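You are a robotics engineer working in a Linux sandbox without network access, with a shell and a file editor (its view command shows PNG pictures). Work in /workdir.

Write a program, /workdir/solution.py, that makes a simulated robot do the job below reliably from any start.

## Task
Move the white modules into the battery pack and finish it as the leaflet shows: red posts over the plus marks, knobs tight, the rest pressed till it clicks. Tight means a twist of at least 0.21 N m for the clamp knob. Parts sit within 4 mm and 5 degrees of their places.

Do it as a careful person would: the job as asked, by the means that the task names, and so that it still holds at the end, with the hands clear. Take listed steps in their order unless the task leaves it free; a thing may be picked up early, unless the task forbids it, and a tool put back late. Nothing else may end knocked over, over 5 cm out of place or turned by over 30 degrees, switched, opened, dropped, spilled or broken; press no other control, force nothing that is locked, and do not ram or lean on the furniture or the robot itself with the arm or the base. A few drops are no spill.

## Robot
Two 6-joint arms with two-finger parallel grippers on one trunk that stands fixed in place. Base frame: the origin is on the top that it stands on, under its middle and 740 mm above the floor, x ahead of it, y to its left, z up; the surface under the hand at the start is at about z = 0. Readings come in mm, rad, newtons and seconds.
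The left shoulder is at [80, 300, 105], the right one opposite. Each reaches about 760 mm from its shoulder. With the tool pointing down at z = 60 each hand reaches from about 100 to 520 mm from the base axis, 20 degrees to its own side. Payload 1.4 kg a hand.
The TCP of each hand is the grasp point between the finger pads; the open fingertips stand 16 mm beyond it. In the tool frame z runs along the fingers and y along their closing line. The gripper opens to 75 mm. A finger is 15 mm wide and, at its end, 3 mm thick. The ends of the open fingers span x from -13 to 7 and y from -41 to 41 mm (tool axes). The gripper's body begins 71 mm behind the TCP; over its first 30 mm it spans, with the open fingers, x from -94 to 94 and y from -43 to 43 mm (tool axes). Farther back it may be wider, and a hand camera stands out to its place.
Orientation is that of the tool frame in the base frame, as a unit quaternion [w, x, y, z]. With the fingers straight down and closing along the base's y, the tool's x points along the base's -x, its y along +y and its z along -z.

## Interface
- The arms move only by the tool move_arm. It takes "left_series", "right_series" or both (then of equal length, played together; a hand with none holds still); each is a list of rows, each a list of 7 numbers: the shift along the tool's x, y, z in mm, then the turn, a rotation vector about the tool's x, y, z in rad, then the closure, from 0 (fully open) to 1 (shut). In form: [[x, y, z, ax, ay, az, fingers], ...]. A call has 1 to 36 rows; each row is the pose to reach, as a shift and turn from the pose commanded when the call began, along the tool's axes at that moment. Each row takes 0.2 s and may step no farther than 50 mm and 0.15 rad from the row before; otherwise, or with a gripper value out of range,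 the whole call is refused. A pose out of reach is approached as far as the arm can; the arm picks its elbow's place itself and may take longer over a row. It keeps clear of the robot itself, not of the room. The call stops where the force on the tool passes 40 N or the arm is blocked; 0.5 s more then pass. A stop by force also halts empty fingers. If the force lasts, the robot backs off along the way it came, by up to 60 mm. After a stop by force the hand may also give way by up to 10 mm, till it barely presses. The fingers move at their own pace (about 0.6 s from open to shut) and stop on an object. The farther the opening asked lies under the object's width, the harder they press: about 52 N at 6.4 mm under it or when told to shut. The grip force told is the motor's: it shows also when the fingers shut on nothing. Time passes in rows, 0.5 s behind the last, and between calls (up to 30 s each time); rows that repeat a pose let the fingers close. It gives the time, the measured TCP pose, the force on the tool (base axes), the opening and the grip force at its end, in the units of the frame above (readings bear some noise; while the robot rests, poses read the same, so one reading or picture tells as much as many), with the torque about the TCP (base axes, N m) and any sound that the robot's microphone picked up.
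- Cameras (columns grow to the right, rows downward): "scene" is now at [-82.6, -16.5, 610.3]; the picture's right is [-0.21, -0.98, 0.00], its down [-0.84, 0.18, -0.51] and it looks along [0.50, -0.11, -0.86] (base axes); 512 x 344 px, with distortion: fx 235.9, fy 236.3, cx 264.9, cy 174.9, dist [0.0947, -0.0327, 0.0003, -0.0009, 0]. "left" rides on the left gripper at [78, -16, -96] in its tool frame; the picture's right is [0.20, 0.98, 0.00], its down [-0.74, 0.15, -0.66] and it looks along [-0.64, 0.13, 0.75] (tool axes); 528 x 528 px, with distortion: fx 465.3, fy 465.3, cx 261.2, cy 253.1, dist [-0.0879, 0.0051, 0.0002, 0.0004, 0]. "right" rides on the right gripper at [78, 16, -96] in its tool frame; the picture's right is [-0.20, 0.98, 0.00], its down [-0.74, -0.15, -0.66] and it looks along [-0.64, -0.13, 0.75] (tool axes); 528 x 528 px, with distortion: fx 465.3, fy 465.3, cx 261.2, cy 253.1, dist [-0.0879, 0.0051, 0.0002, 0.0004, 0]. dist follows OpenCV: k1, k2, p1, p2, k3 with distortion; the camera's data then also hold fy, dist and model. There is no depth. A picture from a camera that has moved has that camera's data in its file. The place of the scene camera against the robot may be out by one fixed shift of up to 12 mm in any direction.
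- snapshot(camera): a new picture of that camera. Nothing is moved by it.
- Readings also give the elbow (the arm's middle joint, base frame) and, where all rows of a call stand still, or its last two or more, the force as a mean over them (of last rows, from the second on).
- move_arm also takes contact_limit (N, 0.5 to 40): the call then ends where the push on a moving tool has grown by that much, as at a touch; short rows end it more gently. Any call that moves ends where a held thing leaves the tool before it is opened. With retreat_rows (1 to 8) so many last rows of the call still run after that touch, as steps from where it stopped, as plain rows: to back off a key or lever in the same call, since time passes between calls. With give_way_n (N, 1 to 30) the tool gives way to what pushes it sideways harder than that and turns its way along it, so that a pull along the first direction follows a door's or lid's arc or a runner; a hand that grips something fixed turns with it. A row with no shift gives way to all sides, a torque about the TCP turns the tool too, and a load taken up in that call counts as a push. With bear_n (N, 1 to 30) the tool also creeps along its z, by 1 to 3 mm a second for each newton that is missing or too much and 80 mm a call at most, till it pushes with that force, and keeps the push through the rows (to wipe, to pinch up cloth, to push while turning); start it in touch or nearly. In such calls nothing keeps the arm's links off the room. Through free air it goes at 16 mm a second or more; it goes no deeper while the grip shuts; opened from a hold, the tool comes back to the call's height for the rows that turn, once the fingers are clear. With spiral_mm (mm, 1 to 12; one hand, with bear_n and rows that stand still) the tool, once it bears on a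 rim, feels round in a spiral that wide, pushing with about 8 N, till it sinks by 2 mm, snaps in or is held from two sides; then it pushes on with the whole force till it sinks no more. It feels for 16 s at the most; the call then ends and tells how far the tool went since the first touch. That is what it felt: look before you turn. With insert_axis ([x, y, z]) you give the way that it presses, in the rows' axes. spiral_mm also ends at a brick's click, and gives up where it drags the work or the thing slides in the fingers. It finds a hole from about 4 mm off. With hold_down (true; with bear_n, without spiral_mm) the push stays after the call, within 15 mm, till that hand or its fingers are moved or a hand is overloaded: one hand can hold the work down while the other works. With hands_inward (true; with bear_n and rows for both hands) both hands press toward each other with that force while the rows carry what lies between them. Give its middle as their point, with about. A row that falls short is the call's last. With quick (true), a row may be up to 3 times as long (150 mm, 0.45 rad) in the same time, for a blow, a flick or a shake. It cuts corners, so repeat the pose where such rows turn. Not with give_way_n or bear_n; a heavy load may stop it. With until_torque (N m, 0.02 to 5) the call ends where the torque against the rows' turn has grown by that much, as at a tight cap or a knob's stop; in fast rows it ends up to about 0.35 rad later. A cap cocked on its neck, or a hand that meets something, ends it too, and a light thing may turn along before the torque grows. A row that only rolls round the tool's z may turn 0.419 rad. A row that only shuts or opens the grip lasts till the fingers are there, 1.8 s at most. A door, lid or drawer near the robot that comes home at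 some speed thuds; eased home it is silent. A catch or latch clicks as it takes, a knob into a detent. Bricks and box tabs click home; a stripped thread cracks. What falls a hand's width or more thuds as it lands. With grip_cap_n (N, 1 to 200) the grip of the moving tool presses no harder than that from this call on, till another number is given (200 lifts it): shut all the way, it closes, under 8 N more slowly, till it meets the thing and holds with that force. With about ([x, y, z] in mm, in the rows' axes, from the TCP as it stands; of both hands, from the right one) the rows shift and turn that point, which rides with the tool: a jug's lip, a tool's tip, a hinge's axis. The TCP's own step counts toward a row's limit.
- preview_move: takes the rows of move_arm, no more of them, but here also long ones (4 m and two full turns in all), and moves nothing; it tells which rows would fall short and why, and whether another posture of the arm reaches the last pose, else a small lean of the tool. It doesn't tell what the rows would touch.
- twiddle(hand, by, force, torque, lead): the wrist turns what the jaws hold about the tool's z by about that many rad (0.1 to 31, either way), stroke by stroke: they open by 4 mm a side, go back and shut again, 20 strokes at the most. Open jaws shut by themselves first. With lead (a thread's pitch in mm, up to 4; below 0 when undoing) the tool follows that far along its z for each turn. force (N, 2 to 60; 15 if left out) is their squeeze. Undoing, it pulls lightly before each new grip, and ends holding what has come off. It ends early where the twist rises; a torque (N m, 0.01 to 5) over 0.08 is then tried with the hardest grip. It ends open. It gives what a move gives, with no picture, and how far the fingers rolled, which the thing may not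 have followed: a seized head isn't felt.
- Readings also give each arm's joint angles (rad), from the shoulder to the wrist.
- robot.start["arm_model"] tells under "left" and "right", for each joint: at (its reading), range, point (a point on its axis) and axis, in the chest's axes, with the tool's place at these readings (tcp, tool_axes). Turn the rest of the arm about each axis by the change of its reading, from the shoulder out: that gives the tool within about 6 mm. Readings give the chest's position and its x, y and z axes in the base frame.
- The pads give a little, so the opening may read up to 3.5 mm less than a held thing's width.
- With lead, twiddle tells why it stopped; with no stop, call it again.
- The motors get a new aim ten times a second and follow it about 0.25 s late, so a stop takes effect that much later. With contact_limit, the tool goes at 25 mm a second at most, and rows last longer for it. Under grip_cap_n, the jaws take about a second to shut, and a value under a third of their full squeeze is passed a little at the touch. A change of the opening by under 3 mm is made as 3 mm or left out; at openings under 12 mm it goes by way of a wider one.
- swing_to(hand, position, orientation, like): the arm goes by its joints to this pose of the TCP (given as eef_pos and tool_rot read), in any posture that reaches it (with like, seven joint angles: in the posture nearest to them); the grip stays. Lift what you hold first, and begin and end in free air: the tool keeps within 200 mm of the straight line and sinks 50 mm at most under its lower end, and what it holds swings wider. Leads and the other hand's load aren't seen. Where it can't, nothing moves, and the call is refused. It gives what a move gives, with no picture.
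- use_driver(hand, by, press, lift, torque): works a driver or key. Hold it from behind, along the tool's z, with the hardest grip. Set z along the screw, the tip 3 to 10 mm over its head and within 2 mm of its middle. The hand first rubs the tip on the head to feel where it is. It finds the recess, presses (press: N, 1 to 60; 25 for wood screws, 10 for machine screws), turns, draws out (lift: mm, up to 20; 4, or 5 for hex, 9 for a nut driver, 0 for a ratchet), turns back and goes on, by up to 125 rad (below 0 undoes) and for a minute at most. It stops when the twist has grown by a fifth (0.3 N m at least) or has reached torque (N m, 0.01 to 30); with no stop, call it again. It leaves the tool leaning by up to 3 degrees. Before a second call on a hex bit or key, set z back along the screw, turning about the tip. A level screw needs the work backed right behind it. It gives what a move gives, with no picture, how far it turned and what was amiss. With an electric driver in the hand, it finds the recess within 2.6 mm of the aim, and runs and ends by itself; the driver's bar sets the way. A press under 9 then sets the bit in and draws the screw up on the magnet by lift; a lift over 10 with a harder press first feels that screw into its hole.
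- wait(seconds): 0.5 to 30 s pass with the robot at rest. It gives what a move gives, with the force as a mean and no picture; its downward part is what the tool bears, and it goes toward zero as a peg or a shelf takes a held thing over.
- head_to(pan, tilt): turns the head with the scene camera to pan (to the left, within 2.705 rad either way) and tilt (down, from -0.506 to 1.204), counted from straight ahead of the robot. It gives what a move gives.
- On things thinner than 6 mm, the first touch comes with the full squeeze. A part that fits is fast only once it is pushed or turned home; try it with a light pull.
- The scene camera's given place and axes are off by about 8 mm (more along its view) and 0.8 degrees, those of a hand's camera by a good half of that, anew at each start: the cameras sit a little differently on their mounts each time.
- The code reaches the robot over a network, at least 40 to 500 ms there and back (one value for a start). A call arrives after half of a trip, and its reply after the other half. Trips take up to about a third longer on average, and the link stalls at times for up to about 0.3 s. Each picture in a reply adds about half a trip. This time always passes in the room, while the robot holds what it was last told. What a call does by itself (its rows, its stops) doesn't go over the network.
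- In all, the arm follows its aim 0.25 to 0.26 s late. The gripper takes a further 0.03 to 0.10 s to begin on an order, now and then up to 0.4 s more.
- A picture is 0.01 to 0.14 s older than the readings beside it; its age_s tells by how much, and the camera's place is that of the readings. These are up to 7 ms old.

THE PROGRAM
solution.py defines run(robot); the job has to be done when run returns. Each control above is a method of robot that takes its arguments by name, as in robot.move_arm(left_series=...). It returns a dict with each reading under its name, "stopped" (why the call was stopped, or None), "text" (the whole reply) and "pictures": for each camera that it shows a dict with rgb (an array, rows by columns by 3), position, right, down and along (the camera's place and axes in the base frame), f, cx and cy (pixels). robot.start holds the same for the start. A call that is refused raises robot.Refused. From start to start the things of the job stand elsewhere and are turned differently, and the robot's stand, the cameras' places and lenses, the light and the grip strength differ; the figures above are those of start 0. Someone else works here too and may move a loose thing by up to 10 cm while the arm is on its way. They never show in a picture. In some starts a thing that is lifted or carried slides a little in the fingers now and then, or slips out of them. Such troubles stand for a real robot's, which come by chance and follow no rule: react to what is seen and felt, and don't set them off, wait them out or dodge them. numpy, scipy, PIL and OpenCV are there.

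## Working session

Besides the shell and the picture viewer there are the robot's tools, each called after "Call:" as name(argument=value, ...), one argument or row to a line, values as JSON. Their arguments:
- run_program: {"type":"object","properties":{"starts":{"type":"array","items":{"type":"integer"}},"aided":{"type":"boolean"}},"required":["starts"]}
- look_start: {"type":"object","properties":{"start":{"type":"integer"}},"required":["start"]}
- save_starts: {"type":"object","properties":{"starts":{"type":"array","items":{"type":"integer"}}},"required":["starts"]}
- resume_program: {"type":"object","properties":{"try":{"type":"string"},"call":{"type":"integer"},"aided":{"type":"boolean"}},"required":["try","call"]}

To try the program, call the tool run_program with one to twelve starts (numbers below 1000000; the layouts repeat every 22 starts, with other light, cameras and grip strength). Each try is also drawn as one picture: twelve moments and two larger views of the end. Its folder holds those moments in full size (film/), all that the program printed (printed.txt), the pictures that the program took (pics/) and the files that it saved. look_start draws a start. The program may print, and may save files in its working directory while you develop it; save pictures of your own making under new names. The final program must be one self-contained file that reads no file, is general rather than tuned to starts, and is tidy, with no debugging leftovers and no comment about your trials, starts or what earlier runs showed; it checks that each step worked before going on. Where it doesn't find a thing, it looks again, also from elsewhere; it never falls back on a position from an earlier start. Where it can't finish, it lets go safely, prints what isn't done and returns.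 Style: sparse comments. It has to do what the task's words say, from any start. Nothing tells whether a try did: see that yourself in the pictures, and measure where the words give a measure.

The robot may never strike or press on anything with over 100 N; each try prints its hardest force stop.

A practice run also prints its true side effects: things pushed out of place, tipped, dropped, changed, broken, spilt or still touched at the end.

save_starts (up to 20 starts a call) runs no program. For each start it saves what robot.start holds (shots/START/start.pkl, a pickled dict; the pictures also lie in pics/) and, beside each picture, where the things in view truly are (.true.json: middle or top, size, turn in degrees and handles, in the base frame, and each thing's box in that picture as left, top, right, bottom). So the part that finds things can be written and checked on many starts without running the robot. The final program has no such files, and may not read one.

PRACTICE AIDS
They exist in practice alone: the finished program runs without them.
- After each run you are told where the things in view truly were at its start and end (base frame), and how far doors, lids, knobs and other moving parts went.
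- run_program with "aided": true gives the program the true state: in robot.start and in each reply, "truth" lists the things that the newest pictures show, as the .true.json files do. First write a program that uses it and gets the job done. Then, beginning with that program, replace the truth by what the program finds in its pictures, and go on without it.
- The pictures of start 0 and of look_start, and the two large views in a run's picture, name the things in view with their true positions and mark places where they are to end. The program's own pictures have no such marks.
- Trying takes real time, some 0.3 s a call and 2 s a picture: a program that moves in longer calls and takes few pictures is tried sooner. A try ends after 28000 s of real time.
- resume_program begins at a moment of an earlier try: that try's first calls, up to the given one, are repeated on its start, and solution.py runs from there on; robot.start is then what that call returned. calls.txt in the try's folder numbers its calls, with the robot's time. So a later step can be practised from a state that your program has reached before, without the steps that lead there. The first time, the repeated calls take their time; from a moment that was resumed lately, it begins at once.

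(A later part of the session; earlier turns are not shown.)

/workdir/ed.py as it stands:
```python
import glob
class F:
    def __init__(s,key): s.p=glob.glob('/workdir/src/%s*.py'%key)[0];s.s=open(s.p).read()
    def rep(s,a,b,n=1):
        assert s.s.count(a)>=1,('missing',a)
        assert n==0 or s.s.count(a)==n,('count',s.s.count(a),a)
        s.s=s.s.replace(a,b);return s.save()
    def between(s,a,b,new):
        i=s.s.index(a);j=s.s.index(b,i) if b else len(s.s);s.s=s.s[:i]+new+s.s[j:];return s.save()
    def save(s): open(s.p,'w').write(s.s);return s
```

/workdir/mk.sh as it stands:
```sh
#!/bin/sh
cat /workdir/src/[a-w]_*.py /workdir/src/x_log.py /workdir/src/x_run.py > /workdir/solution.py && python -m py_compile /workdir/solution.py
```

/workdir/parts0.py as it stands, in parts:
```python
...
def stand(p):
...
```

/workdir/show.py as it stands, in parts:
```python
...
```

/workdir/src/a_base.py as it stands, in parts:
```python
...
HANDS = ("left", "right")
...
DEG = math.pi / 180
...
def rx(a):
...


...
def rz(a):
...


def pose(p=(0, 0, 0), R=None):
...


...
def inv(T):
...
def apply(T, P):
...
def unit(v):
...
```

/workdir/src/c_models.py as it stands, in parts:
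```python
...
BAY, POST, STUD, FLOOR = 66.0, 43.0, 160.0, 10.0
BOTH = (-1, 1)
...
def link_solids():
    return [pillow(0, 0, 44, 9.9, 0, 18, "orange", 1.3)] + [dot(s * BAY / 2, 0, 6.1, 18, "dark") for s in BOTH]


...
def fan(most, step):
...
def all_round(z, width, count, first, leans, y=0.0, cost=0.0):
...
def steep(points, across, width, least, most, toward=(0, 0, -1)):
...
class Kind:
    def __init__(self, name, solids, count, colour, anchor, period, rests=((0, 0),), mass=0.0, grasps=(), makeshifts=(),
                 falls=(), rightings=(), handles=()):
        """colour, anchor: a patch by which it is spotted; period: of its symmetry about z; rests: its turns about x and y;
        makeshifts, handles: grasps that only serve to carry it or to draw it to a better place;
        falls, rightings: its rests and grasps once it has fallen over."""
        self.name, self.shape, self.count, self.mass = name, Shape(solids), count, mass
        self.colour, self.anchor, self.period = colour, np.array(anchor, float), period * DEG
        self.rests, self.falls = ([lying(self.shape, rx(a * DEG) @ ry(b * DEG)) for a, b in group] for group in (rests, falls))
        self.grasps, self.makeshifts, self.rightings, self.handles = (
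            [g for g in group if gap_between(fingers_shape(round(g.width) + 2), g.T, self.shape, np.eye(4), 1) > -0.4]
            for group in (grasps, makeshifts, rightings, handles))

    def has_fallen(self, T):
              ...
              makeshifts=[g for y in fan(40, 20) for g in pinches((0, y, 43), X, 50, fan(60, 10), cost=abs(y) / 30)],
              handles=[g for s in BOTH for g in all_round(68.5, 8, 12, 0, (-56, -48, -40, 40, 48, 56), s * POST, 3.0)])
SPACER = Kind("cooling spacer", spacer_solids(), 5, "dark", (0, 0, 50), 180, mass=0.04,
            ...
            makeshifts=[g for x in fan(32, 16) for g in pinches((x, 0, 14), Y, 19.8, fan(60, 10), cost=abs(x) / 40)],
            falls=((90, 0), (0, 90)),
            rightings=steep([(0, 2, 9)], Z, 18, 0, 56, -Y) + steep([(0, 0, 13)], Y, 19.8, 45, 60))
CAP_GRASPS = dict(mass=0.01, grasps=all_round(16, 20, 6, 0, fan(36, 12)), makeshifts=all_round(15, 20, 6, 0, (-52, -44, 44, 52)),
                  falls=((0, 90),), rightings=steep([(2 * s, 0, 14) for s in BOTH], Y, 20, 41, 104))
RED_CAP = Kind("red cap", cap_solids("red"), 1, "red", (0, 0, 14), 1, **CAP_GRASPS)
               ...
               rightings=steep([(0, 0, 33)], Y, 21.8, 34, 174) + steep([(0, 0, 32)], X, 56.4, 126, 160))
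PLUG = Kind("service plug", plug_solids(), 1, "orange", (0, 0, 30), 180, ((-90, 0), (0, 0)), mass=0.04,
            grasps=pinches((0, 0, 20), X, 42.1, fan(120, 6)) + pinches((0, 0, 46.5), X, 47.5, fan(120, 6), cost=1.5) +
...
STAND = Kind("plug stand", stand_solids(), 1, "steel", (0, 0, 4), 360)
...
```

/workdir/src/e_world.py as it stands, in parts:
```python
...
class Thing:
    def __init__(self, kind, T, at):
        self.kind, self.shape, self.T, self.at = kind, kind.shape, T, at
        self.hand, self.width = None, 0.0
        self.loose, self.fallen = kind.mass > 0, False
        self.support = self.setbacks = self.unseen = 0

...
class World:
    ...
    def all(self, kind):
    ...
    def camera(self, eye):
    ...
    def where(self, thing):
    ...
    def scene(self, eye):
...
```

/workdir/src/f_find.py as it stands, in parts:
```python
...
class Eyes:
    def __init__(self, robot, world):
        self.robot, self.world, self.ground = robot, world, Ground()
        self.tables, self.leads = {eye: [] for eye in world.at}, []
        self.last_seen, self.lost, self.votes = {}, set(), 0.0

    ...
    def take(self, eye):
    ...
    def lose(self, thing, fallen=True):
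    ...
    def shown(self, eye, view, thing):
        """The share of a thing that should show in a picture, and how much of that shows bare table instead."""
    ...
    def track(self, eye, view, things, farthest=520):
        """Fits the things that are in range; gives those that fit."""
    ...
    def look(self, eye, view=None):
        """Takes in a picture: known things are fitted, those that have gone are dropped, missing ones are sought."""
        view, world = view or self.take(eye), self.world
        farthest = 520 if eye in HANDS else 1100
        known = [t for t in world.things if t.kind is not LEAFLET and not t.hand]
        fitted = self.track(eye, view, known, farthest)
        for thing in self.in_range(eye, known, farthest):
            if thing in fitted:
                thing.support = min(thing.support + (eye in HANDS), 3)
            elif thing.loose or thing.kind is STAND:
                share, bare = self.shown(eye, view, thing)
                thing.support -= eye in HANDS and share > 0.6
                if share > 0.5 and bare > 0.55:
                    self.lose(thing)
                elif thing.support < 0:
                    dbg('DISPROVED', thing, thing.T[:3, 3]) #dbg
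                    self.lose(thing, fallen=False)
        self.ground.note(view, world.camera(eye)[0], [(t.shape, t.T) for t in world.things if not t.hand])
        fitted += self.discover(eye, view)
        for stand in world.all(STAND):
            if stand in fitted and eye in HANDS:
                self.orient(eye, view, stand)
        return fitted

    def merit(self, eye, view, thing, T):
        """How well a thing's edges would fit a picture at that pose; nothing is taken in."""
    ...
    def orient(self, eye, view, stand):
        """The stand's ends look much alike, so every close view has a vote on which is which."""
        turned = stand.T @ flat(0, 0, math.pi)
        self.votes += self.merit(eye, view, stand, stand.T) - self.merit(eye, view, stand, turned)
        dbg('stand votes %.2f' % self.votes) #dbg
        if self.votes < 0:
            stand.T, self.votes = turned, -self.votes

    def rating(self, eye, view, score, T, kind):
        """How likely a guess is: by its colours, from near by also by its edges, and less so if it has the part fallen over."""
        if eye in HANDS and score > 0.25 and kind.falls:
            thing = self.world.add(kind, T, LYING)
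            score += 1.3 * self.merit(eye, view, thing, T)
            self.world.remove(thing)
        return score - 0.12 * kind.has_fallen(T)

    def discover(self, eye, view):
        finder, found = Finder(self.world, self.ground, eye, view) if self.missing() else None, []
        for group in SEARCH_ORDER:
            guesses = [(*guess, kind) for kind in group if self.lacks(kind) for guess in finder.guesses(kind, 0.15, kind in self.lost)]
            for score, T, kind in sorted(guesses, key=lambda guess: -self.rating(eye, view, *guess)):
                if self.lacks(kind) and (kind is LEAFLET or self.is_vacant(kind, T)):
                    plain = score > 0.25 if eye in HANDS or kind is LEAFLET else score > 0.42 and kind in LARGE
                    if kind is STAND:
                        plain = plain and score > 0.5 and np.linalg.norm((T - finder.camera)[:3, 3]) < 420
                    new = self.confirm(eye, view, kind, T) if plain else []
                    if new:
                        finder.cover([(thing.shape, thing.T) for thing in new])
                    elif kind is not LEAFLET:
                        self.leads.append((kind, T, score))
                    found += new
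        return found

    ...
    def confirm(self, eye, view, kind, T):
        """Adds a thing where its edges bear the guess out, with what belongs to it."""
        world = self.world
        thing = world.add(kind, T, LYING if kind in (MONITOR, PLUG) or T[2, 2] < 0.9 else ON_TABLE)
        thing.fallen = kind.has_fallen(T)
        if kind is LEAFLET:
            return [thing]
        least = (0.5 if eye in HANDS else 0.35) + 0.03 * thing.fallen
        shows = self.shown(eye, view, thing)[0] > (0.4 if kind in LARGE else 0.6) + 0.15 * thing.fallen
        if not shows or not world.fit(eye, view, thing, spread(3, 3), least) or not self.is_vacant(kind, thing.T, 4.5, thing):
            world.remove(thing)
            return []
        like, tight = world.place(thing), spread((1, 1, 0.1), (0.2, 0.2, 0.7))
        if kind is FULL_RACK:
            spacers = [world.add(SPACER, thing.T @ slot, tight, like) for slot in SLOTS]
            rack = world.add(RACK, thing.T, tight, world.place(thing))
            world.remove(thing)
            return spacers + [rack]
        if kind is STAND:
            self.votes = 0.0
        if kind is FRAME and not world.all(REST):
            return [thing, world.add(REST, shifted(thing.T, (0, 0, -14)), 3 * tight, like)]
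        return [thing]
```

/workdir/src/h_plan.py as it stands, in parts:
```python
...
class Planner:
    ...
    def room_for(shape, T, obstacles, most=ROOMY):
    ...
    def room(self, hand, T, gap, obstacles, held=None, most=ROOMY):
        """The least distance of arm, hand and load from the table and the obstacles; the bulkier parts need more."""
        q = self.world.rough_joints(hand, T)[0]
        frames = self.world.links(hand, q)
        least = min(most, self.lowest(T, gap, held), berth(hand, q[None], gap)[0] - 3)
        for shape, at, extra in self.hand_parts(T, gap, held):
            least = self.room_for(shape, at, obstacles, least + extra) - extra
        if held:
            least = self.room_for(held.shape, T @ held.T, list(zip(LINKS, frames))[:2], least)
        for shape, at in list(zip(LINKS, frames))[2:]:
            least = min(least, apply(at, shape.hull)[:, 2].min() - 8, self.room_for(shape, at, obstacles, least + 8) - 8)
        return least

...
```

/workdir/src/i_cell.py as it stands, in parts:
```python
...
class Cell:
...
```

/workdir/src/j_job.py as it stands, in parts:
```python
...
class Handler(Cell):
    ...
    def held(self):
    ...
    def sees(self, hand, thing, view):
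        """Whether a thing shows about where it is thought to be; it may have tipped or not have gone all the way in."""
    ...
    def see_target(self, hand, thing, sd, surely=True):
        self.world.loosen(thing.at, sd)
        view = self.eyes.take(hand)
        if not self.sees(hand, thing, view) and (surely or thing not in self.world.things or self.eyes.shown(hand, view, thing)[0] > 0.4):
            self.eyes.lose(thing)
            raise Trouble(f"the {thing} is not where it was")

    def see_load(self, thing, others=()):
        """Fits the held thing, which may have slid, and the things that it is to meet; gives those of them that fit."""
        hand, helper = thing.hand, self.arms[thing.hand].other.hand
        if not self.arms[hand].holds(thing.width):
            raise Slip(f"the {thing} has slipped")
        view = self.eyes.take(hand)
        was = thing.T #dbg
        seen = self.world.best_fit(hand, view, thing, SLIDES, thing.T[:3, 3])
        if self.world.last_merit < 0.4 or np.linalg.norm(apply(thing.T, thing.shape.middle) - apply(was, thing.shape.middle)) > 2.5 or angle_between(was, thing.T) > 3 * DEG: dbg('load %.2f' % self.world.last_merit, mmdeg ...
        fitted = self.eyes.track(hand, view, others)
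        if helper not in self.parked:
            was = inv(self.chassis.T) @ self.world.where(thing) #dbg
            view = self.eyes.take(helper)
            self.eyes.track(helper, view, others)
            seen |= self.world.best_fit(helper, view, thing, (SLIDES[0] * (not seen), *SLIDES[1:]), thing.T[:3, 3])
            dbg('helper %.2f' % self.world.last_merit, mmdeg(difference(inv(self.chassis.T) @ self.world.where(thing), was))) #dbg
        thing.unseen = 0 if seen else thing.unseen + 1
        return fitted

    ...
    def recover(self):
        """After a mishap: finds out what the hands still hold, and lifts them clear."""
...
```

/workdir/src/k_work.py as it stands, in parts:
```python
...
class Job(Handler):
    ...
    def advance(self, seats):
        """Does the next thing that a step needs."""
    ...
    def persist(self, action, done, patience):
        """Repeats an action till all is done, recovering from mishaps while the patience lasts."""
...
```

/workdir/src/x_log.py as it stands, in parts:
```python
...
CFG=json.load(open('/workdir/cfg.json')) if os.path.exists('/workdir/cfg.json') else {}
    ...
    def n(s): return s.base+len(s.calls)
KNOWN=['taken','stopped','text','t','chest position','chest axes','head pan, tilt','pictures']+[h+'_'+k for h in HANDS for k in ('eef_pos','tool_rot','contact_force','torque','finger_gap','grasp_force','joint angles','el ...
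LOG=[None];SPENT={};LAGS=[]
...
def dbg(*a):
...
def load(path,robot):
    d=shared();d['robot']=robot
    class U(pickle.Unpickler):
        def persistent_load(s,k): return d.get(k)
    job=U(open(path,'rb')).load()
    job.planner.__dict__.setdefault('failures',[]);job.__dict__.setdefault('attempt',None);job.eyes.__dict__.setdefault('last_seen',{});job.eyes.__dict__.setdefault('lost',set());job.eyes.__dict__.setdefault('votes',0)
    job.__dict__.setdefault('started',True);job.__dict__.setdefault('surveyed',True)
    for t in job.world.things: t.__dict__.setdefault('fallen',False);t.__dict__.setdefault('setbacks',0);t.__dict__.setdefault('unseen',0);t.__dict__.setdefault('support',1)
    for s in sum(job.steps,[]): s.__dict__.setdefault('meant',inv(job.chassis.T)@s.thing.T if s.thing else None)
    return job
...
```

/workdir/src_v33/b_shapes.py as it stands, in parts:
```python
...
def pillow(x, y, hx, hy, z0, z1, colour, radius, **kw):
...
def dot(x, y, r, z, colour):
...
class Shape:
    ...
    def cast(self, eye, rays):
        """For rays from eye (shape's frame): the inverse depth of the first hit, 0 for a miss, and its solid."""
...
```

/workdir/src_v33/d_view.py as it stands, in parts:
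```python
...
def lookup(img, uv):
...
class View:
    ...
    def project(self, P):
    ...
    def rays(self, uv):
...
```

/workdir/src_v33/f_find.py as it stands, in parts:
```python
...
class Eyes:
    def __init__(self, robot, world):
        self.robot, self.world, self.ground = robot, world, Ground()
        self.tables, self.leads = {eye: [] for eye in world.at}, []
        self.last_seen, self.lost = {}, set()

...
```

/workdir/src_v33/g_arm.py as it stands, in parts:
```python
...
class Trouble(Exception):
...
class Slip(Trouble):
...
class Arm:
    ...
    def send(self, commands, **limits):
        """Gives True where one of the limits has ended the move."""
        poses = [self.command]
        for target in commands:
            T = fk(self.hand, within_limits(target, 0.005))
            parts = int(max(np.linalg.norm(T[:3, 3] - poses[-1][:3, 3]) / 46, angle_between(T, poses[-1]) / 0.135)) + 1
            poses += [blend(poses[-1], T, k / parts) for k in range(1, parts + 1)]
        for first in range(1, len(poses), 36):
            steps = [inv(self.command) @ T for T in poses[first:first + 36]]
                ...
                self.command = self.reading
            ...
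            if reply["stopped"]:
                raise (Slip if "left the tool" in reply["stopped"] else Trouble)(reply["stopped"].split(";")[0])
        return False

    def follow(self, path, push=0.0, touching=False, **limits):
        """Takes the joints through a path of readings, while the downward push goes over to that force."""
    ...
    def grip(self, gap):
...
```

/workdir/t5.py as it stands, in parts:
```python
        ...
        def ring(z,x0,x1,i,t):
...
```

View /workdir/v/m.png

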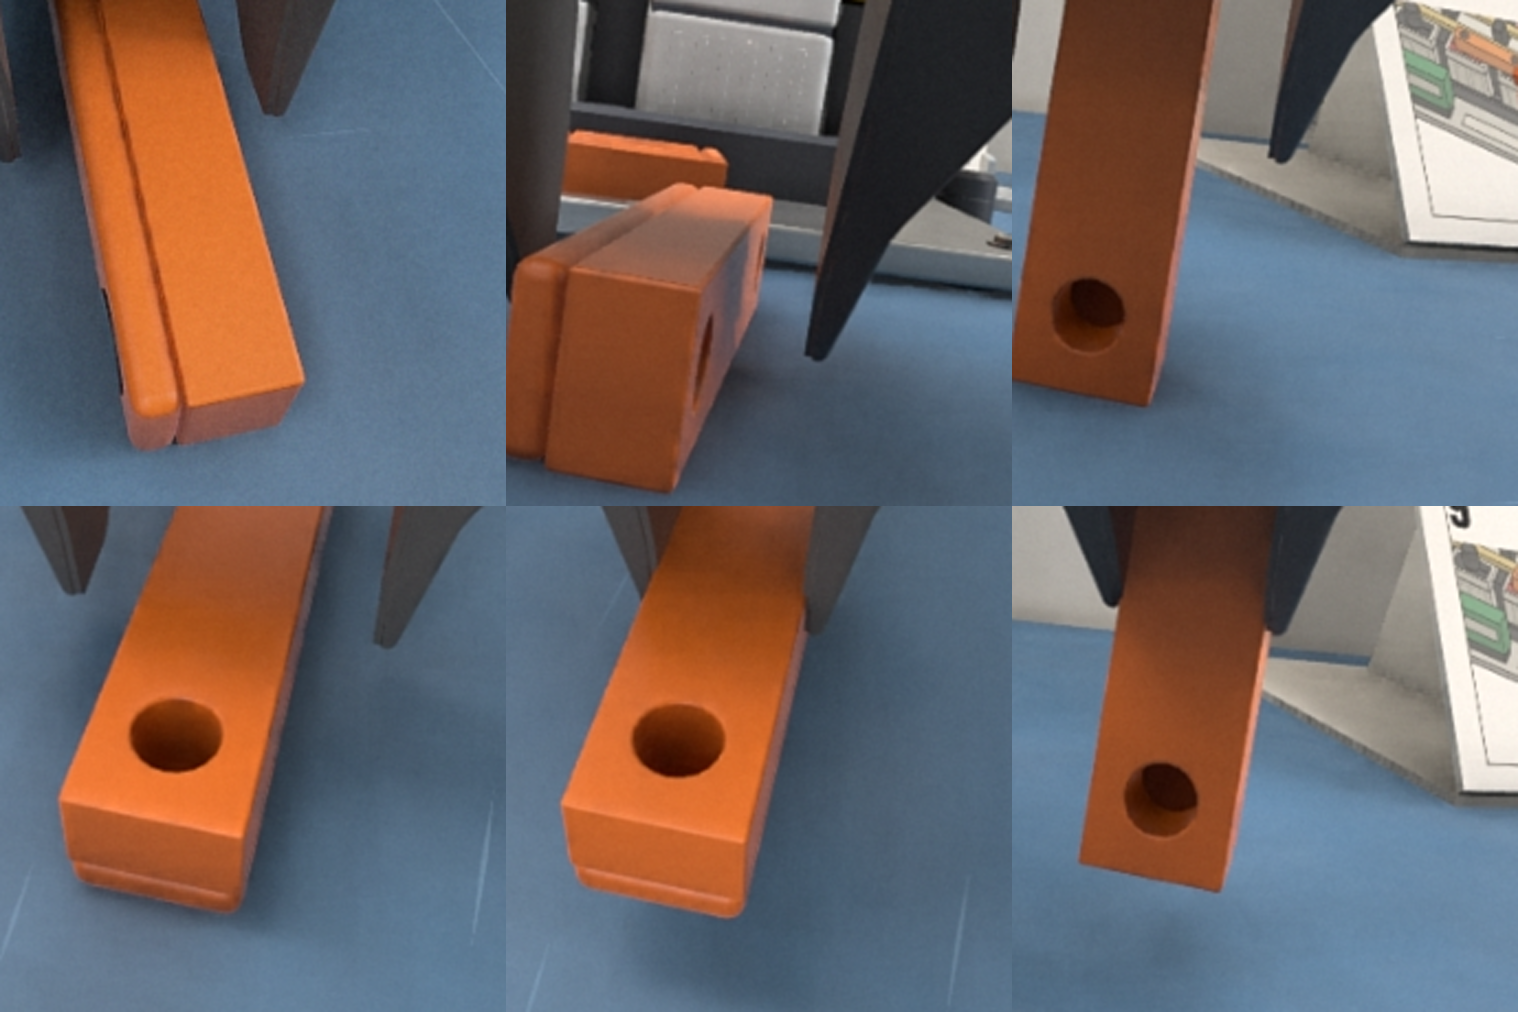

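```bash
cd /workdir && export OMP_NUM_THREADS=1 OPENBLAS_NUM_THREADS=1; cp -r src src_v36; cat > e2.py <<'E'
from ed import F
c=F('c')
c.rep('''    return [pillow(0, 0, 44, 9.9, 0, 18, "orange", 1.3)] + [dot(s * BAY / 2, 0, 6.1, 18, "dark") for s in BOTH]''',
'''    return [pillow(0, 0, 44, 9.9, 0, 18, "orange", 1.3)] + \\
        [dot(s * BAY / 2, 0, r, z, colour) for s in BOTH for r, z, colour in ((6.1, 18, "dark"), (5.4, 0, "any"))]''')
c.rep('''                 falls=(), rightings=(), handles=()):''','''                 falls=(), rightings=(), handles=(), holes=()):''')
c.rep('''        falls, rightings: its rests and grasps once it has fallen over."""''','''        falls, rightings: its rests and grasps once it has fallen over; holes: where along x its foot takes a post."""''')
c.rep('''        self.colour, self.anchor, self.period = colour, np.array(anchor, float), period * DEG
''','''        self.colour, self.anchor, self.period, self.holes = colour, np.array(anchor, float), period * DEG, holes
''')
c.rep('''            falls=((90, 0), (0, 90)),
            rightings=steep([(0, 2, 9)], Z, 18, 0, 56, -Y) + steep([(0, 0, 13)], Y, 19.8, 45, 60))''',
'''            falls=((90, 0), (0, 90), (180, 0)), holes=(-BAY / 2, BAY / 2),
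            rightings=[g for s in BOTH for g in steep([(0, -2 * s, 9)], Z, 18, 0, 56, s * Y)] +
            steep([(0, 0, 13)], Y, 19.8, 45, 60) + steep([(0, 0, 5)], Y, 19.8, 0, 56, Z))''')
c.rep('''                  falls=((0, 90),), rightings=steep([(2 * s, 0, 14) for s in BOTH], Y, 20, 41, 104))''',
'''                  falls=((0, 90), (0, 180)), holes=(0,),
                  rightings=steep([(2 * s, 0, 14) for s in BOTH], Y, 20, 41, 104) + steep([(0, 0, 7)], Y, 20, 111, 180))''')
c.rep('''180, ((-90, 0), (0, 0)), mass=0.04,''','''180, ((-100, 0), (0, 0)), mass=0.04,''')
c.rep('''              handles=[g for s in BOTH for g in all_round(68.5, 8, 12, 0, (-56, -48, -40, 40, 48, 56), s * POST, 3.0)])''',
'''              handles=[g for s in BOTH for g in all_round(68.5, 8, 12, 0, (-56, -48, -40, 40, 48, 56), s * POST, 3.0)],
              falls=((0, 90), (0, -90), (90, 0), (-90, 0)),
              rightings=[g for s in BOTH for y in fan(16, 16) for g in steep([(-10 * s, y, 28.5)], Z, 57, 0, 56, s * X)] +
              steep([(0, y, 40) for y in fan(25, 25)], X, 50, 42, 70))''')
f=F('f')
f.rep('''    def rating(self, eye, view, score, T, kind):''','''    def is_upended(self, eye, view, thing):
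        """Whether a fallen link or cap has turned out to be the other way up; only the holes in its foot tell."""
        M, circle = inv(self.world.camera(eye)[0]) @ self.world.where(thing), np.array([rz(a)[0] for a in np.arange(12) * math.pi / 6])
        facing = -unit(apply(M, thing.shape.middle)) @ M[:3, 2]
        for x in thing.kind.holes if thing.dropped and abs(facing) > 0.4 else ():
            uv = view.project(apply(M, np.array([2.5 * circle, 7.3 * circle]) + (x, 0, thing.shape.high[2] * (facing > 0))))
            which = cast(view.rays(uv).reshape(-1, 3), self.world.camera(eye)[0], self.world.scene(eye))[2].reshape(2, -1)
            free = (which == self.world.things.index(thing)) & (lookup(view.valid, uv) > 0.99)
            if free.sum(1).min() > 7:
                light, sat = ([np.median(ring[used]) for ring, used in zip(lookup(image, uv), free)] for image in (view.light, view.sat))
                hollow = light[0] < light[1] - 0.12 and sat[0] > 0.4 * sat[1] - 0.1
                thing.votes += abs(facing) * (1 if hollow == (facing < 0) else -1)
                dbg('holes facing %.2f light %.2f %.2f sat %.2f %.2f votes %.2f' % (facing, *light, *sat, thing.votes)) #dbg
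        upended = thing.votes < 0
        if upended:
            thing.T, thing.votes, thing.fallen = thing.T @ pose(2 * thing.shape.middle, rx(math.pi)), -thing.votes, True
        return upended

    def rating(self, eye, view, score, T, kind):''')
f.rep("self.last_seen, self.lost, self.votes = {}, set(), 0.0","self.last_seen, self.lost = {}, set()")
f.rep('''        self.votes += self.merit(eye, view, stand, stand.T) - self.merit(eye, view, stand, turned)
        dbg('stand votes %.2f' % self.votes) #dbg
        if self.votes < 0:
            stand.T, self.votes = turned, -self.votes''','''        stand.votes += self.merit(eye, view, stand, stand.T) - self.merit(eye, view, stand, turned)
        if stand.votes < 0:
            dbg('stand votes %.2f' % stand.votes) #dbg
            stand.T, stand.votes = turned, -stand.votes''')
f.rep('''        if kind is STAND:
            self.votes = 0.0
''','')
f.rep("thing.fallen = kind.has_fallen(T)","thing.fallen, thing.dropped = kind.has_fallen(T), kind in self.lost")
f.rep('''        for stand in world.all(STAND):
            if stand in fitted and eye in HANDS:
                self.orient(eye, view, stand)
''','''        for thing in fitted if eye in HANDS else ():
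            if thing.kind is STAND:
                self.orient(eye, view, thing)
''')
e=F('e')
e.rep('''        self.loose, self.fallen = kind.mass > 0, False
        self.support = self.setbacks = self.unseen = 0''','''        self.loose, self.fallen, self.dropped = kind.mass > 0, False, False
        self.support = self.setbacks = self.unseen = self.votes = 0''')
j=F('j')
j.rep('''        view = self.eyes.take(hand)
        if not self.sees(hand, thing, view) and (surely or thing not in self.world.things or self.eyes.shown(hand, view, thing)[0] > 0.4):
            self.eyes.lose(thing)
            raise Trouble(f"the {thing} is not where it was")
''','''        view = self.eyes.take(hand)
        if self.sees(hand, thing, view):
            self.mind_way_up(hand, view, thing)
        elif surely or thing not in self.world.things or self.eyes.shown(hand, view, thing)[0] > 0.4:
            self.eyes.lose(thing)
            raise Trouble(f"the {thing} is not where it was")

    def mind_way_up(self, hand, view, thing):
        if self.eyes.is_upended(hand, view, thing):
            raise Slip(f"the {thing} is the other way up")
''')
j.rep('''        fitted = self.eyes.track(hand, view, others)
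''','''        fitted = self.eyes.track(hand, view, others)
        if seen:
            self.mind_way_up(hand, view, thing)
''')
h=F('h')
h.rep('''            least = self.room_for(shape, at, obstacles, least + extra) - extra
''','''            least = self.room_for(shape, at, obstacles, least + 2.5 * extra) - 2.5 * extra
''')
g=F('g')
g.rep('''                raise (Slip if "left the tool" in reply["stopped"] else Trouble)(reply["stopped"].split(";")[0])
''','''                raise (Slip if "left the tool" in reply["stopped"] else Trouble)(reply["stopped"].split(";")[0])
            if any("leant on" in key for key in reply):
                raise Trouble(f"the {self.hand} arm touches something")
''')
x=F('x_log')
x.rep("t.__dict__.setdefault('support',1)","t.__dict__.setdefault('support',1);t.__dict__.setdefault('votes',0);t.__dict__.setdefault('dropped',t.fallen)")
x.rep("KNOWN=['taken',","KNOWN=['truth','taken',")
x.s+='''
if CFG.get('drops'):
    _go=Cell.go;DROPPED={}
    def go(self,hand,q):
        arm=self.arms[hand];t=arm.posture.held
        rng=np.random.default_rng(int(abs(q.sum())*1e6))
        p=CFG['drops'].get(t.kind.name,0) if t else 0
        if t and not t.dropped and DROPPED.get(t.kind,0)<CFG.get('most',2) and rng.random()<p:
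            DROPPED[t.kind]=DROPPED.get(t.kind,0)+1
            call=arm.call
            def spoilt(name,**kw):
                if name!='move_arm': return call(name,**kw)
                rows=kw[hand+'_series'];k=min(len(rows)-1,int(rng.integers(4,8) if rng.random()<0.4 else rng.integers(4,max(len(rows),5))))
                rows=[r[:6]+[1.0 if i<k else max(0,1-(t.width+5)/75)] for i,r in enumerate(rows[:k+3])]
                del arm.call
                call(name,**{hand+'_series':rows})
                arm.closure=rows[-1][6];arm.command,arm.adrift=arm.reading,True
                dbg('DROP',t,'row',k,'at',self.world.where(t)[:3,3])
                raise Slip('forced drop')
            arm.call=spoilt
        try: _go(self,hand,q)
        finally: arm.__dict__.pop('call',None)
    Cell.go=go
    def work(self):
        self.persist(self.survey, lambda: self.surveyed, 6)
        for seats in self.steps:
            if not self.persist(lambda: self.advance(seats), lambda: all(seat.fast for seat in seats), 10 + 2 * len(seats)):
                dbg('STEP FAILED',seats[0].kind.name)
                if self.held: self.arms[self.held.hand].grip(70);self.recover()
    Job.work=work
    def clamp(self,seats):
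        for s in seats: s.fast=True
    Job.clamp=clamp
''';x.save()
E
python e2.py && ./mk.sh && (python sim.py 0 > s0.txt & python sim.py 1 > s1.txt; wait; cat s0.txt s1.txt | sed 's/modu.*| cap/../')
```

```text
22 missing ['black cap'] ..  | moni 8LuR | plug 10LsL 8s
24 missing [] .. 3RtL | moni 8LuL | plug NONE(153,493,159) 18s
27 missing [] .. 0R | moni 6LsL | plug NONE(280,589,-87) 14s
33 missing ['busbar link'] .. 0L | moni 11LtLsL | plug drag0/119 NONE(212,611,103) 34s
36 missing [] .. 4RtL | moni 11*LuL | plug drag0/69 drag0/119 drag0/119 NONE(259,541,146) 41s
41 missing [] .. 0L | moni NONE(191,570,11) | plug NONE(298,752,70) 9s
6 missing ['busbar link'] .. 0L | moni 14LtLuL | plug NONE(408,481,-11) 23s
23 missing ['plug stand'] .. 0R | moni 11*LuR | plug NONE(301,305,-60) 29s
26 missing [] .. 0R | moni 6LsL | plug 6L 3s
30 missing [] .. 0R | moni 8LtL | plug NONE(306,460,90) 21s
34 missing [] .. 1R | moni 12LtR | plug drag0/119 NONE(346,89,-27) 27s
38 missing [] .. 3RtL | moni 8LuL | plug NONE(391,668,132) 19s
3 missing [] .. 1R | moni 12*LtR | plug drag0/119 NONE(289,605,108) 20s
10 missing ['busbar link', 'clamp knob'] .. 0R | moni 7LsL | plug drag0/119 NONE(455,314,-52) 19s
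```

```bash
cd /workdir && echo '{"drops":{"module":0.5,"cooling spacer":0.4,"clamp frame":0.9,"clamp knob":0.8,"busbar link":0.7,"red cap":0.9,"black cap":0.9,"cell monitor":0.7,"service plug":0.7},"most":2}' > cfg.json
```

```text
(no output)
```

Call:
run_program(
  starts=[26,30,38,10],
  aided=true,
)

```text
start 26: the program ran to its end; ended at 5866 s after 2039 calls; force stops 0; side effects: none; picture: runs/037_start26/film.png
truly, at the start (base frame, mm): pack chassis middle [221.0, -51.0, 42.0], turned -88.0 degrees; pack module middle [204.0, 203.0, 36.0], turned -63.0 degrees; pack module middle [283.0, 314.0, 36.0], turned -87.0 degrees; pack module middle [377.0, 221.0, 36.0], turned -92.0 degrees; pack module middle [433.0, 311.0, 36.0], turned -95.0 degrees; cooling spacer middle [456.0, -309.0, 47.0], turned -73.0 degrees; cooling spacer middle [469.0, -351.0, 47.0], turned -73.0 degrees; cooling spacer middle [482.0, -393.0, 47.0], turned -73.0 degrees; cooling spacer middle [494.0, -435.0, 47.0], turned -73.0 degrees; cooling spacer middle [507.0, -477.0, 47.0], turned -73.0 degrees; clamp frame middle [505.0, -29.0, 18.0], turned -93.0 degrees; clamp knob middle [276.0, -309.0, 15.0], turned -169.0 degrees; busbar link middle [347.0, -381.0, 9.0], turned 28.0 degrees; busbar link middle [135.0, -476.0, 9.0], turned -29.0 degrees; busbar link middle [342.0, -555.0, 9.0], turned -132.0 degrees; terminal cap middle [373.0, -106.0, 11.0], turned 103.0 degrees
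truly, at the end (base frame, mm): pack chassis middle [221.0, -51.0, 42.0], turned -88.0 degrees; pack module middle [248.0, -149.0, 46.0], turned 92.0 degrees; pack module middle [246.0, -83.0, 46.0], turned -88.0 degrees; pack module middle [242.0, 49.0, 46.0], turned -88.0 degrees; pack module middle [244.0, -17.0, 46.0], turned 92.0 degrees; cooling spacer middle [465.0, -328.0, 48.0], turned -73.0 degrees; cooling spacer middle [471.0, -357.0, 47.0], turned -73.0 degrees; cooling spacer middle [246.0, -117.0, 51.0], turned -88.0 degrees; cooling spacer middle [248.0, -183.0, 51.0], turned -88.0 degrees; cooling spacer middle [244.0, -50.0, 51.0], turned -88.0 degrees; clamp frame middle [246.0, -51.0, 72.0], turned -88.0 degrees; clamp knob middle [158.0, -319.0, 13.0], turned 94.0 degrees; clamp knob middle [118.0, -223.0, 13.0], turned 13.0 degrees; busbar link middle [202.0, -52.0, 80.0], turned 91.0 degrees; busbar link middle [290.0, -115.0, 80.0], turned 92.0 degrees; busbar link middle [286.0, 17.0, 80.0], turned -88.0 degrees
Mishap: stopped in row 5 (left hand): the held thing left the tool
Mishap: forced drop
Mishap: the cooling spacer is not where it was
Mishap: forced drop
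Mishap: no cooling spacer was found within reach
Mishap: no cooling spacer was found within reach
Mishap: no cooling spacer was found within reach
Mishap: no cooling spacer was found within reach
Mishap: no cooling spacer was found within reach
Mishap: no cooling spacer was found within reach
Mishap: the clamp frame was missed
Mishap: forced drop
Mishap: no clamp frame was found within reach
Mishap: no clamp frame was found within reach
Mishap: no clamp frame was found within reach
Mishap: no clamp frame was found within reach
Mishap: forced drop
Mishap: forced drop
Mishap: no clamp knob was found within reach
Mishap: no clamp knob was found within reach
Mishap: no clamp knob was found within reach
Mishap: no clamp knob was found within reach
Mishap: no clamp knob was found within reach
Mishap: forced drop
Mishap: the busbar link does not go in
Mishap: forced drop
Mishap: no busbar link was found within reach
Mishap: no busbar link was found within reach
Mishap: no busbar link was found within reach
Mishap: no busbar link was found within reach
Mishap: no busbar link was found within reach
Mishap: forced drop
Mishap: forced drop
Mishap: forced drop
Not done: cooling spacer, cooling spacer, clamp frame, clamp knob, clamp knob, busbar link
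2039 calls 3822s {'move_arm': 2656, 'head_to': 51, 'snapshot': 529, 'swing_to': 7}

start 30: the program ran to its end; ended at 9196 s after 3635 calls; force stops 0; side effects: none; picture: runs/037_start30/film.png
truly, at the start (base frame, mm): pack chassis middle [277.0, -45.0, 42.0], turned -91.0 degrees; pack module middle [256.0, 189.0, 36.0], turned -87.0 degrees; pack module middle [188.0, 292.0, 36.0], turned -96.0 degrees; pack module middle [407.0, 219.0, 36.0], turned -81.0 degrees; pack module middle [540.0, 329.0, 36.0], turned 151.0 degrees; cooling spacer middle [490.0, -306.0, 47.0], turned -111.0 degrees; cooling spacer middle [474.0, -347.0, 47.0], turned -111.0 degrees; cooling spacer middle [458.0, -388.0, 47.0], turned -111.0 degrees; cooling spacer middle [441.0, -429.0, 47.0], turned -111.0 degrees; cooling spacer middle [425.0, -470.0, 47.0], turned -111.0 degrees; clamp frame middle [445.0, -27.0, 18.0], turned -89.0 degrees; clamp knob middle [110.0, -430.0, 15.0], turned 113.0 degrees; clamp knob middle [246.0, -374.0, 15.0], turned -18.0 degrees; busbar link middle [182.0, -289.0, 9.0], turned -179.0 degrees; busbar link middle [232.0, -527.0, 9.0], turned 177.0 degrees; busbar link middle [255.0, -296.0, 9.0], turned -92.0 degrees
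truly, at the end (base frame, mm): pack chassis middle [277.0, -45.0, 42.0], turned -91.0 degrees; pack module middle [300.0, -79.0, 46.0], turned -91.0 degrees; pack module middle [298.0, -144.0, 46.0], turned 89.0 degrees; pack module middle [304.0, 53.0, 46.0], turned -91.0 degrees; pack module middle [486.0, 139.0, 25.0], turned 3.0 degrees; cooling spacer middle [302.0, -178.0, 59.0], turned -90.0 degrees; cooling spacer middle [301.0, -45.0, 51.0], turned -91.0 degrees; cooling spacer middle [303.0, 87.0, 51.0], turned -90.0 degrees; cooling spacer middle [302.0, 19.0, 51.0], turned -93.0 degrees; cooling spacer middle [299.0, -112.0, 51.0], turned -91.0 degrees; clamp frame middle [301.0, -46.0, 78.0], turned -91.0 degrees; clamp knob middle [297.0, -205.0, 97.0], turned -13.0 degrees; clamp knob middle [285.0, -325.0, 15.0], turned -8.0 degrees; busbar link middle [182.0, -289.0, 9.0], turned -179.0 degrees; busbar link middle [342.0, -112.0, 80.0], turned -91.0 degrees; busbar link middle [220.0, -21.0, 32.0], turned 51.0 degrees
Mishap: forced drop
Mishap: forced drop
Mishap: stopped in row 6 (left hand): the held thing left the tool
Mishap: no module was found within reach
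Mishap: no module was found within reach
Mishap: no module was found within reach
Mishap: no module was found within reach
Mishap: no module was found within reach
Mishap: no module was found within reach
Mishap: forced drop
Mishap: the right arm is held up
Mishap: forced drop
Mishap: no cooling spacer was found within reach
Mishap: no cooling spacer was found within reach
Mishap: no cooling spacer was found within reach
Mishap: no cooling spacer was found within reach
Mishap: no cooling spacer was found within reach
Mishap: no cooling spacer was found within reach
Mishap: forced drop
Mishap: the clamp frame does not go in
Mishap: the clamp frame has shifted in the fingers
Mishap: no way was found for the clamp frame
Mishap: no way was found for the clamp frame
Mishap: no way was found for the clamp frame
Mishap: no way was found for the clamp frame
Mishap: row 1 steps farther than a row can; nothing moved
Mishap: forced drop
Mishap: forced drop
Mishap: row 1 steps farther than a row can; nothing moved
Mishap: the clamp knob does not sit in its place
Mishap: row 1 steps farther than a row can; nothing moved
Mishap: row 1 steps farther than a row can; nothing moved
Mishap: the clamp knob does not sit in its place
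Mishap: the clamp knob does not sit in its place
Mishap: no clamp knob was found within reach
Mishap: no clamp knob was found within reach
Mishap: forced drop
Mishap: the busbar link does not go in
Mishap: forced drop
Mishap: the busbar link does not go in
Mishap: the left arm is held up
Mishap: the busbar link does not go in
Mishap: the busbar link does not go in
Mishap: the busbar link does not go in
Mishap: the busbar link does not go in
Mishap: the busbar link does not hang as it should
Mishap: the busbar link does not go in
Mishap: the left arm touches something
Mishap: the busbar link does not go in
Mishap: the busbar link does not go in
Mishap: the busbar link does not go in
Mishap: the busbar link does not go in
Mishap: the busbar link does not go in
Mishap: forced drop
Mishap: forced drop
Mishap: the left arm touches something
Mishap: forced drop
Not done: module, cooling spacer, clamp frame, clamp knob, clamp knob, busbar link, busbar link
3630 calls 6811s {'move_arm': 5202, 'head_to': 47, 'snapshot': 733, 'swing_to': 38}

start 38: the program ran to its end; ended at 3177 s after 1200 calls; force stops 0; side effects: none; picture: runs/037_start38/film.png
truly, at the start (base frame, mm): pack chassis middle [329.0, 146.0, 42.0], turned -89.0 degrees; pack module middle [223.0, 446.0, 36.0], turned 88.0 degrees; pack module middle [610.0, 609.0, 36.0], turned -158.0 degrees; pack module middle [467.0, 399.0, 36.0], turned -89.0 degrees; pack module middle [471.0, 500.0, 36.0], turned -87.0 degrees; cooling spacer middle [445.0, -76.0, 47.0], turned -98.0 degrees; cooling spacer middle [439.0, -120.0, 47.0], turned -98.0 degrees; cooling spacer middle [432.0, -164.0, 47.0], turned -98.0 degrees; cooling spacer middle [426.0, -207.0, 47.0], turned -98.0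 degrees; cooling spacer middle [420.0, -251.0, 47.0], turned -98.0 degrees; clamp frame middle [509.0, 146.0, 18.0], turned -90.0 degrees; clamp knob middle [272.0, -193.0, 15.0], turned -120.0 degrees; clamp knob middle [495.0, -388.0, 15.0], turned 14.0 degrees; busbar link middle [303.0, -99.0, 9.0], turned -113.0 degrees; busbar link middle [262.0, -387.0, 9.0], turned -177.0 degrees; busbar link middle [104.0, 40.0, 9.0], turned 154.0 degrees
truly, at the end (base frame, mm): pack chassis middle [329.0, 146.0, 42.0], turned -89.0 degrees; pack module middle [352.0, 179.0, 46.0], turned 91.0 degrees; pack module middle [354.0, 47.0, 46.0], turned 91.0 degrees; pack module middle [353.0, 113.0, 46.0], turned -89.0 degrees; pack module middle [351.0, 245.0, 46.0], turned -89.0 degrees; cooling spacer middle [350.0, 281.0, 51.0], turned 91.0 degrees; cooling spacer middle [351.0, 213.0, 51.0], turned -89.0 degrees; cooling spacer middle [354.0, 79.0, 51.0], turned -89.0 degrees; cooling spacer middle [355.0, 13.0, 51.0], turned -89.0 degrees; cooling spacer middle [352.0, 147.0, 51.0], turned 91.0 degrees; clamp frame middle [352.0, 100.0, 72.0], turned -89.0 degrees; clamp knob middle [350.0, 306.0, 97.0], turned 47.0 degrees; clamp knob middle [356.0, -14.0, 97.0], turned 69.0 degrees; busbar link middle [268.0, -16.0, 19.0], turned 130.0 degrees; busbar link middle [310.0, 145.0, 80.0], turned -90.0 degrees; busbar link middle [394.0, 213.0, 80.0], turned -88.0 degrees
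Mishap: forced drop
Mishap: forced drop
Mishap: forced drop
Mishap: forced drop
Mishap: forced drop
Mishap: forced drop
Mishap: forced drop
Mishap: forced drop
Mishap: stopped in row 6 (left hand): the held thing left the tool
Mishap: forced drop
Mishap: no busbar link was found within reach
Mishap: no busbar link was found within reach
Mishap: no busbar link was found within reach
Mishap: no busbar link was found within reach
Mishap: no busbar link was found within reach
Mishap: forced drop
Mishap: the fingers do not get round the black cap
Mishap: the black cap is the other way up
Mishap: forced drop
Not done: busbar link
1200 calls 1992s {'move_arm': 1418, 'head_to': 22, 'snapshot': 346, 'swing_to': 7}

start 10: the program ran to its end; ended at 9437 s after 3726 calls; force stops 5, the hardest at 42 N; side effects: none; picture: runs/037_start10/film.png
truly, at the start (base frame, mm): pack chassis middle [280.0, 16.0, 42.0], turned 109.0 degrees; pack module middle [283.0, 264.0, 36.0], turned -84.0 degrees; pack module middle [278.0, 353.0, 36.0], turned -97.0 degrees; pack module middle [431.0, 257.0, 36.0], turned -94.0 degrees; pack module middle [432.0, 340.0, 36.0], turned -93.0 degrees; cooling spacer middle [454.0, -217.0, 47.0], turned -84.0 degrees; cooling spacer middle [459.0, -261.0, 47.0], turned -84.0 degrees; cooling spacer middle [464.0, -304.0, 47.0], turned -84.0 degrees; cooling spacer middle [469.0, -348.0, 47.0], turned -84.0 degrees; cooling spacer middle [473.0, -392.0, 47.0], turned -84.0 degrees; clamp frame middle [492.0, 11.0, 18.0], turned -87.0 degrees; clamp knob middle [106.0, -433.0, 15.0], turned -137.0 degrees; busbar link middle [44.0, -161.0, 9.0], turned -22.0 degrees; busbar link middle [313.0, -328.0, 9.0], turned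 96.0 degrees; terminal cap middle [242.0, -543.0, 11.0], turned -51.0 degrees; cell monitor middle [411.0, 420.0, 11.0], turned 2.0 degrees
truly, at the end (base frame, mm): pack chassis middle [281.0, 17.0, 42.0], turned 109.0 degrees; pack module middle [253.0, 47.0, 45.0], turned 19.0 degrees; pack module middle [227.0, 103.0, 46.0], turned -71.0 degrees; pack module middle [270.0, -23.0, 46.0], turned -71.0 degrees; pack module middle [289.0, -85.0, 46.0], turned 109.0 degrees; cooling spacer middle [216.0, 134.0, 51.0], turned 108.0 degrees; cooling spacer middle [300.0, -116.0, 51.0], turned -71.0 degrees; cooling spacer middle [279.0, -54.0, 51.0], turned -71.0 degrees; cooling spacer middle [414.0, -173.0, 18.0], turned -77.0 degrees; cooling spacer middle [108.0, 52.0, 7.0], turned -62.0 degrees; clamp frame middle [258.0, 8.0, 75.0], turned -71.0 degrees; clamp knob middle [309.0, -143.0, 96.0], turned -79.0 degrees; clamp knob middle [208.0, 161.0, 96.0], turned 74.0 degrees; busbar link middle [91.0, 60.0, 23.0], turned -80.0 degrees; busbar link middle [299.0, -7.0, 88.0], turned 114.0 degrees; busbar link middle [239.0, -67.0, 80.0], turned 108.0 degrees
ap: no module was found within reach
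Mishap: no module was found within reach
Mishap: forced drop
Mishap: forced drop
Mishap: the cooling spacer does not go in
Mishap: the cooling spacer does not go in
Mishap: the cooling spacer does not go in
Mishap: stopped in row 18 (left hand): the force on the tool passed its limit at 40 N (the readings are from after the stop)
Mishap: stopped in row 15 (left hand): the force on the tool passed its limit at 42 N (the readings are from after the stop)
Mishap: the cooling spacer has shifted in the fingers
Mishap: the cooling spacer does not go in
Mishap: the cooling spacer does not go in
Mishap: the cooling spacer does not go in
Mishap: the cooling spacer does not go in
Mishap: stopped in row 15 (left hand): the force on the tool passed its limit at 41 N (the readings are from after the stop)
Mishap: stopped in row 15 (left hand): the force on the tool passed its limit at 42 N (the readings are from after the stop)
Mishap: the cooling spacer does not go in
Mishap: stopped in row 17 (left hand): the force on the tool passed its limit at 40 N (the readings are from after the stop)
Mishap: the cooling spacer does not go in
Mishap: the cooling spacer does not go in
Mishap: the cooling spacer does not go in
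Mishap: the cooling spacer has shifted in the fingers
Mishap: the cooling spacer does not go in
Mishap: forced drop
Mishap: the clamp frame is not where it was
Mishap: the clamp frame does not sit in its place
Mishap: forced drop
Mishap: forced drop
Mishap: forced drop
Mishap: the busbar link does not go in
Mishap: forced drop
Mishap: the fingers do not get round the busbar link
Mishap: the fingers do not get round the busbar link
Mishap: the right arm is held up
Mishap: the busbar link does not go in
Mishap: the busbar link does not go in
Mishap: the busbar link does not go in
Mishap: the busbar link does not go in
Mishap: the busbar link does not go in
Mishap: the busbar link does not go in
Mishap: the busbar link does not go in
Mishap: the busbar link does not go in
Mishap: the busbar link does not go in
Mishap: the busbar link does not go in
Mishap: the busbar link does not go in
Mishap: forced drop
Mishap: the red cap is the other way up
Mishap: forced drop
Mishap: the cell monitor does not go in
Mishap: forced drop
Mishap: the service plug is not where it was
Not done: module, cooling spacer, cooling spacer, busbar link, busbar link
3726 calls 7596s {'move_arm': 5914, 'head_to': 24, 'snapshot': 865, 'swing_to': 14}
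```

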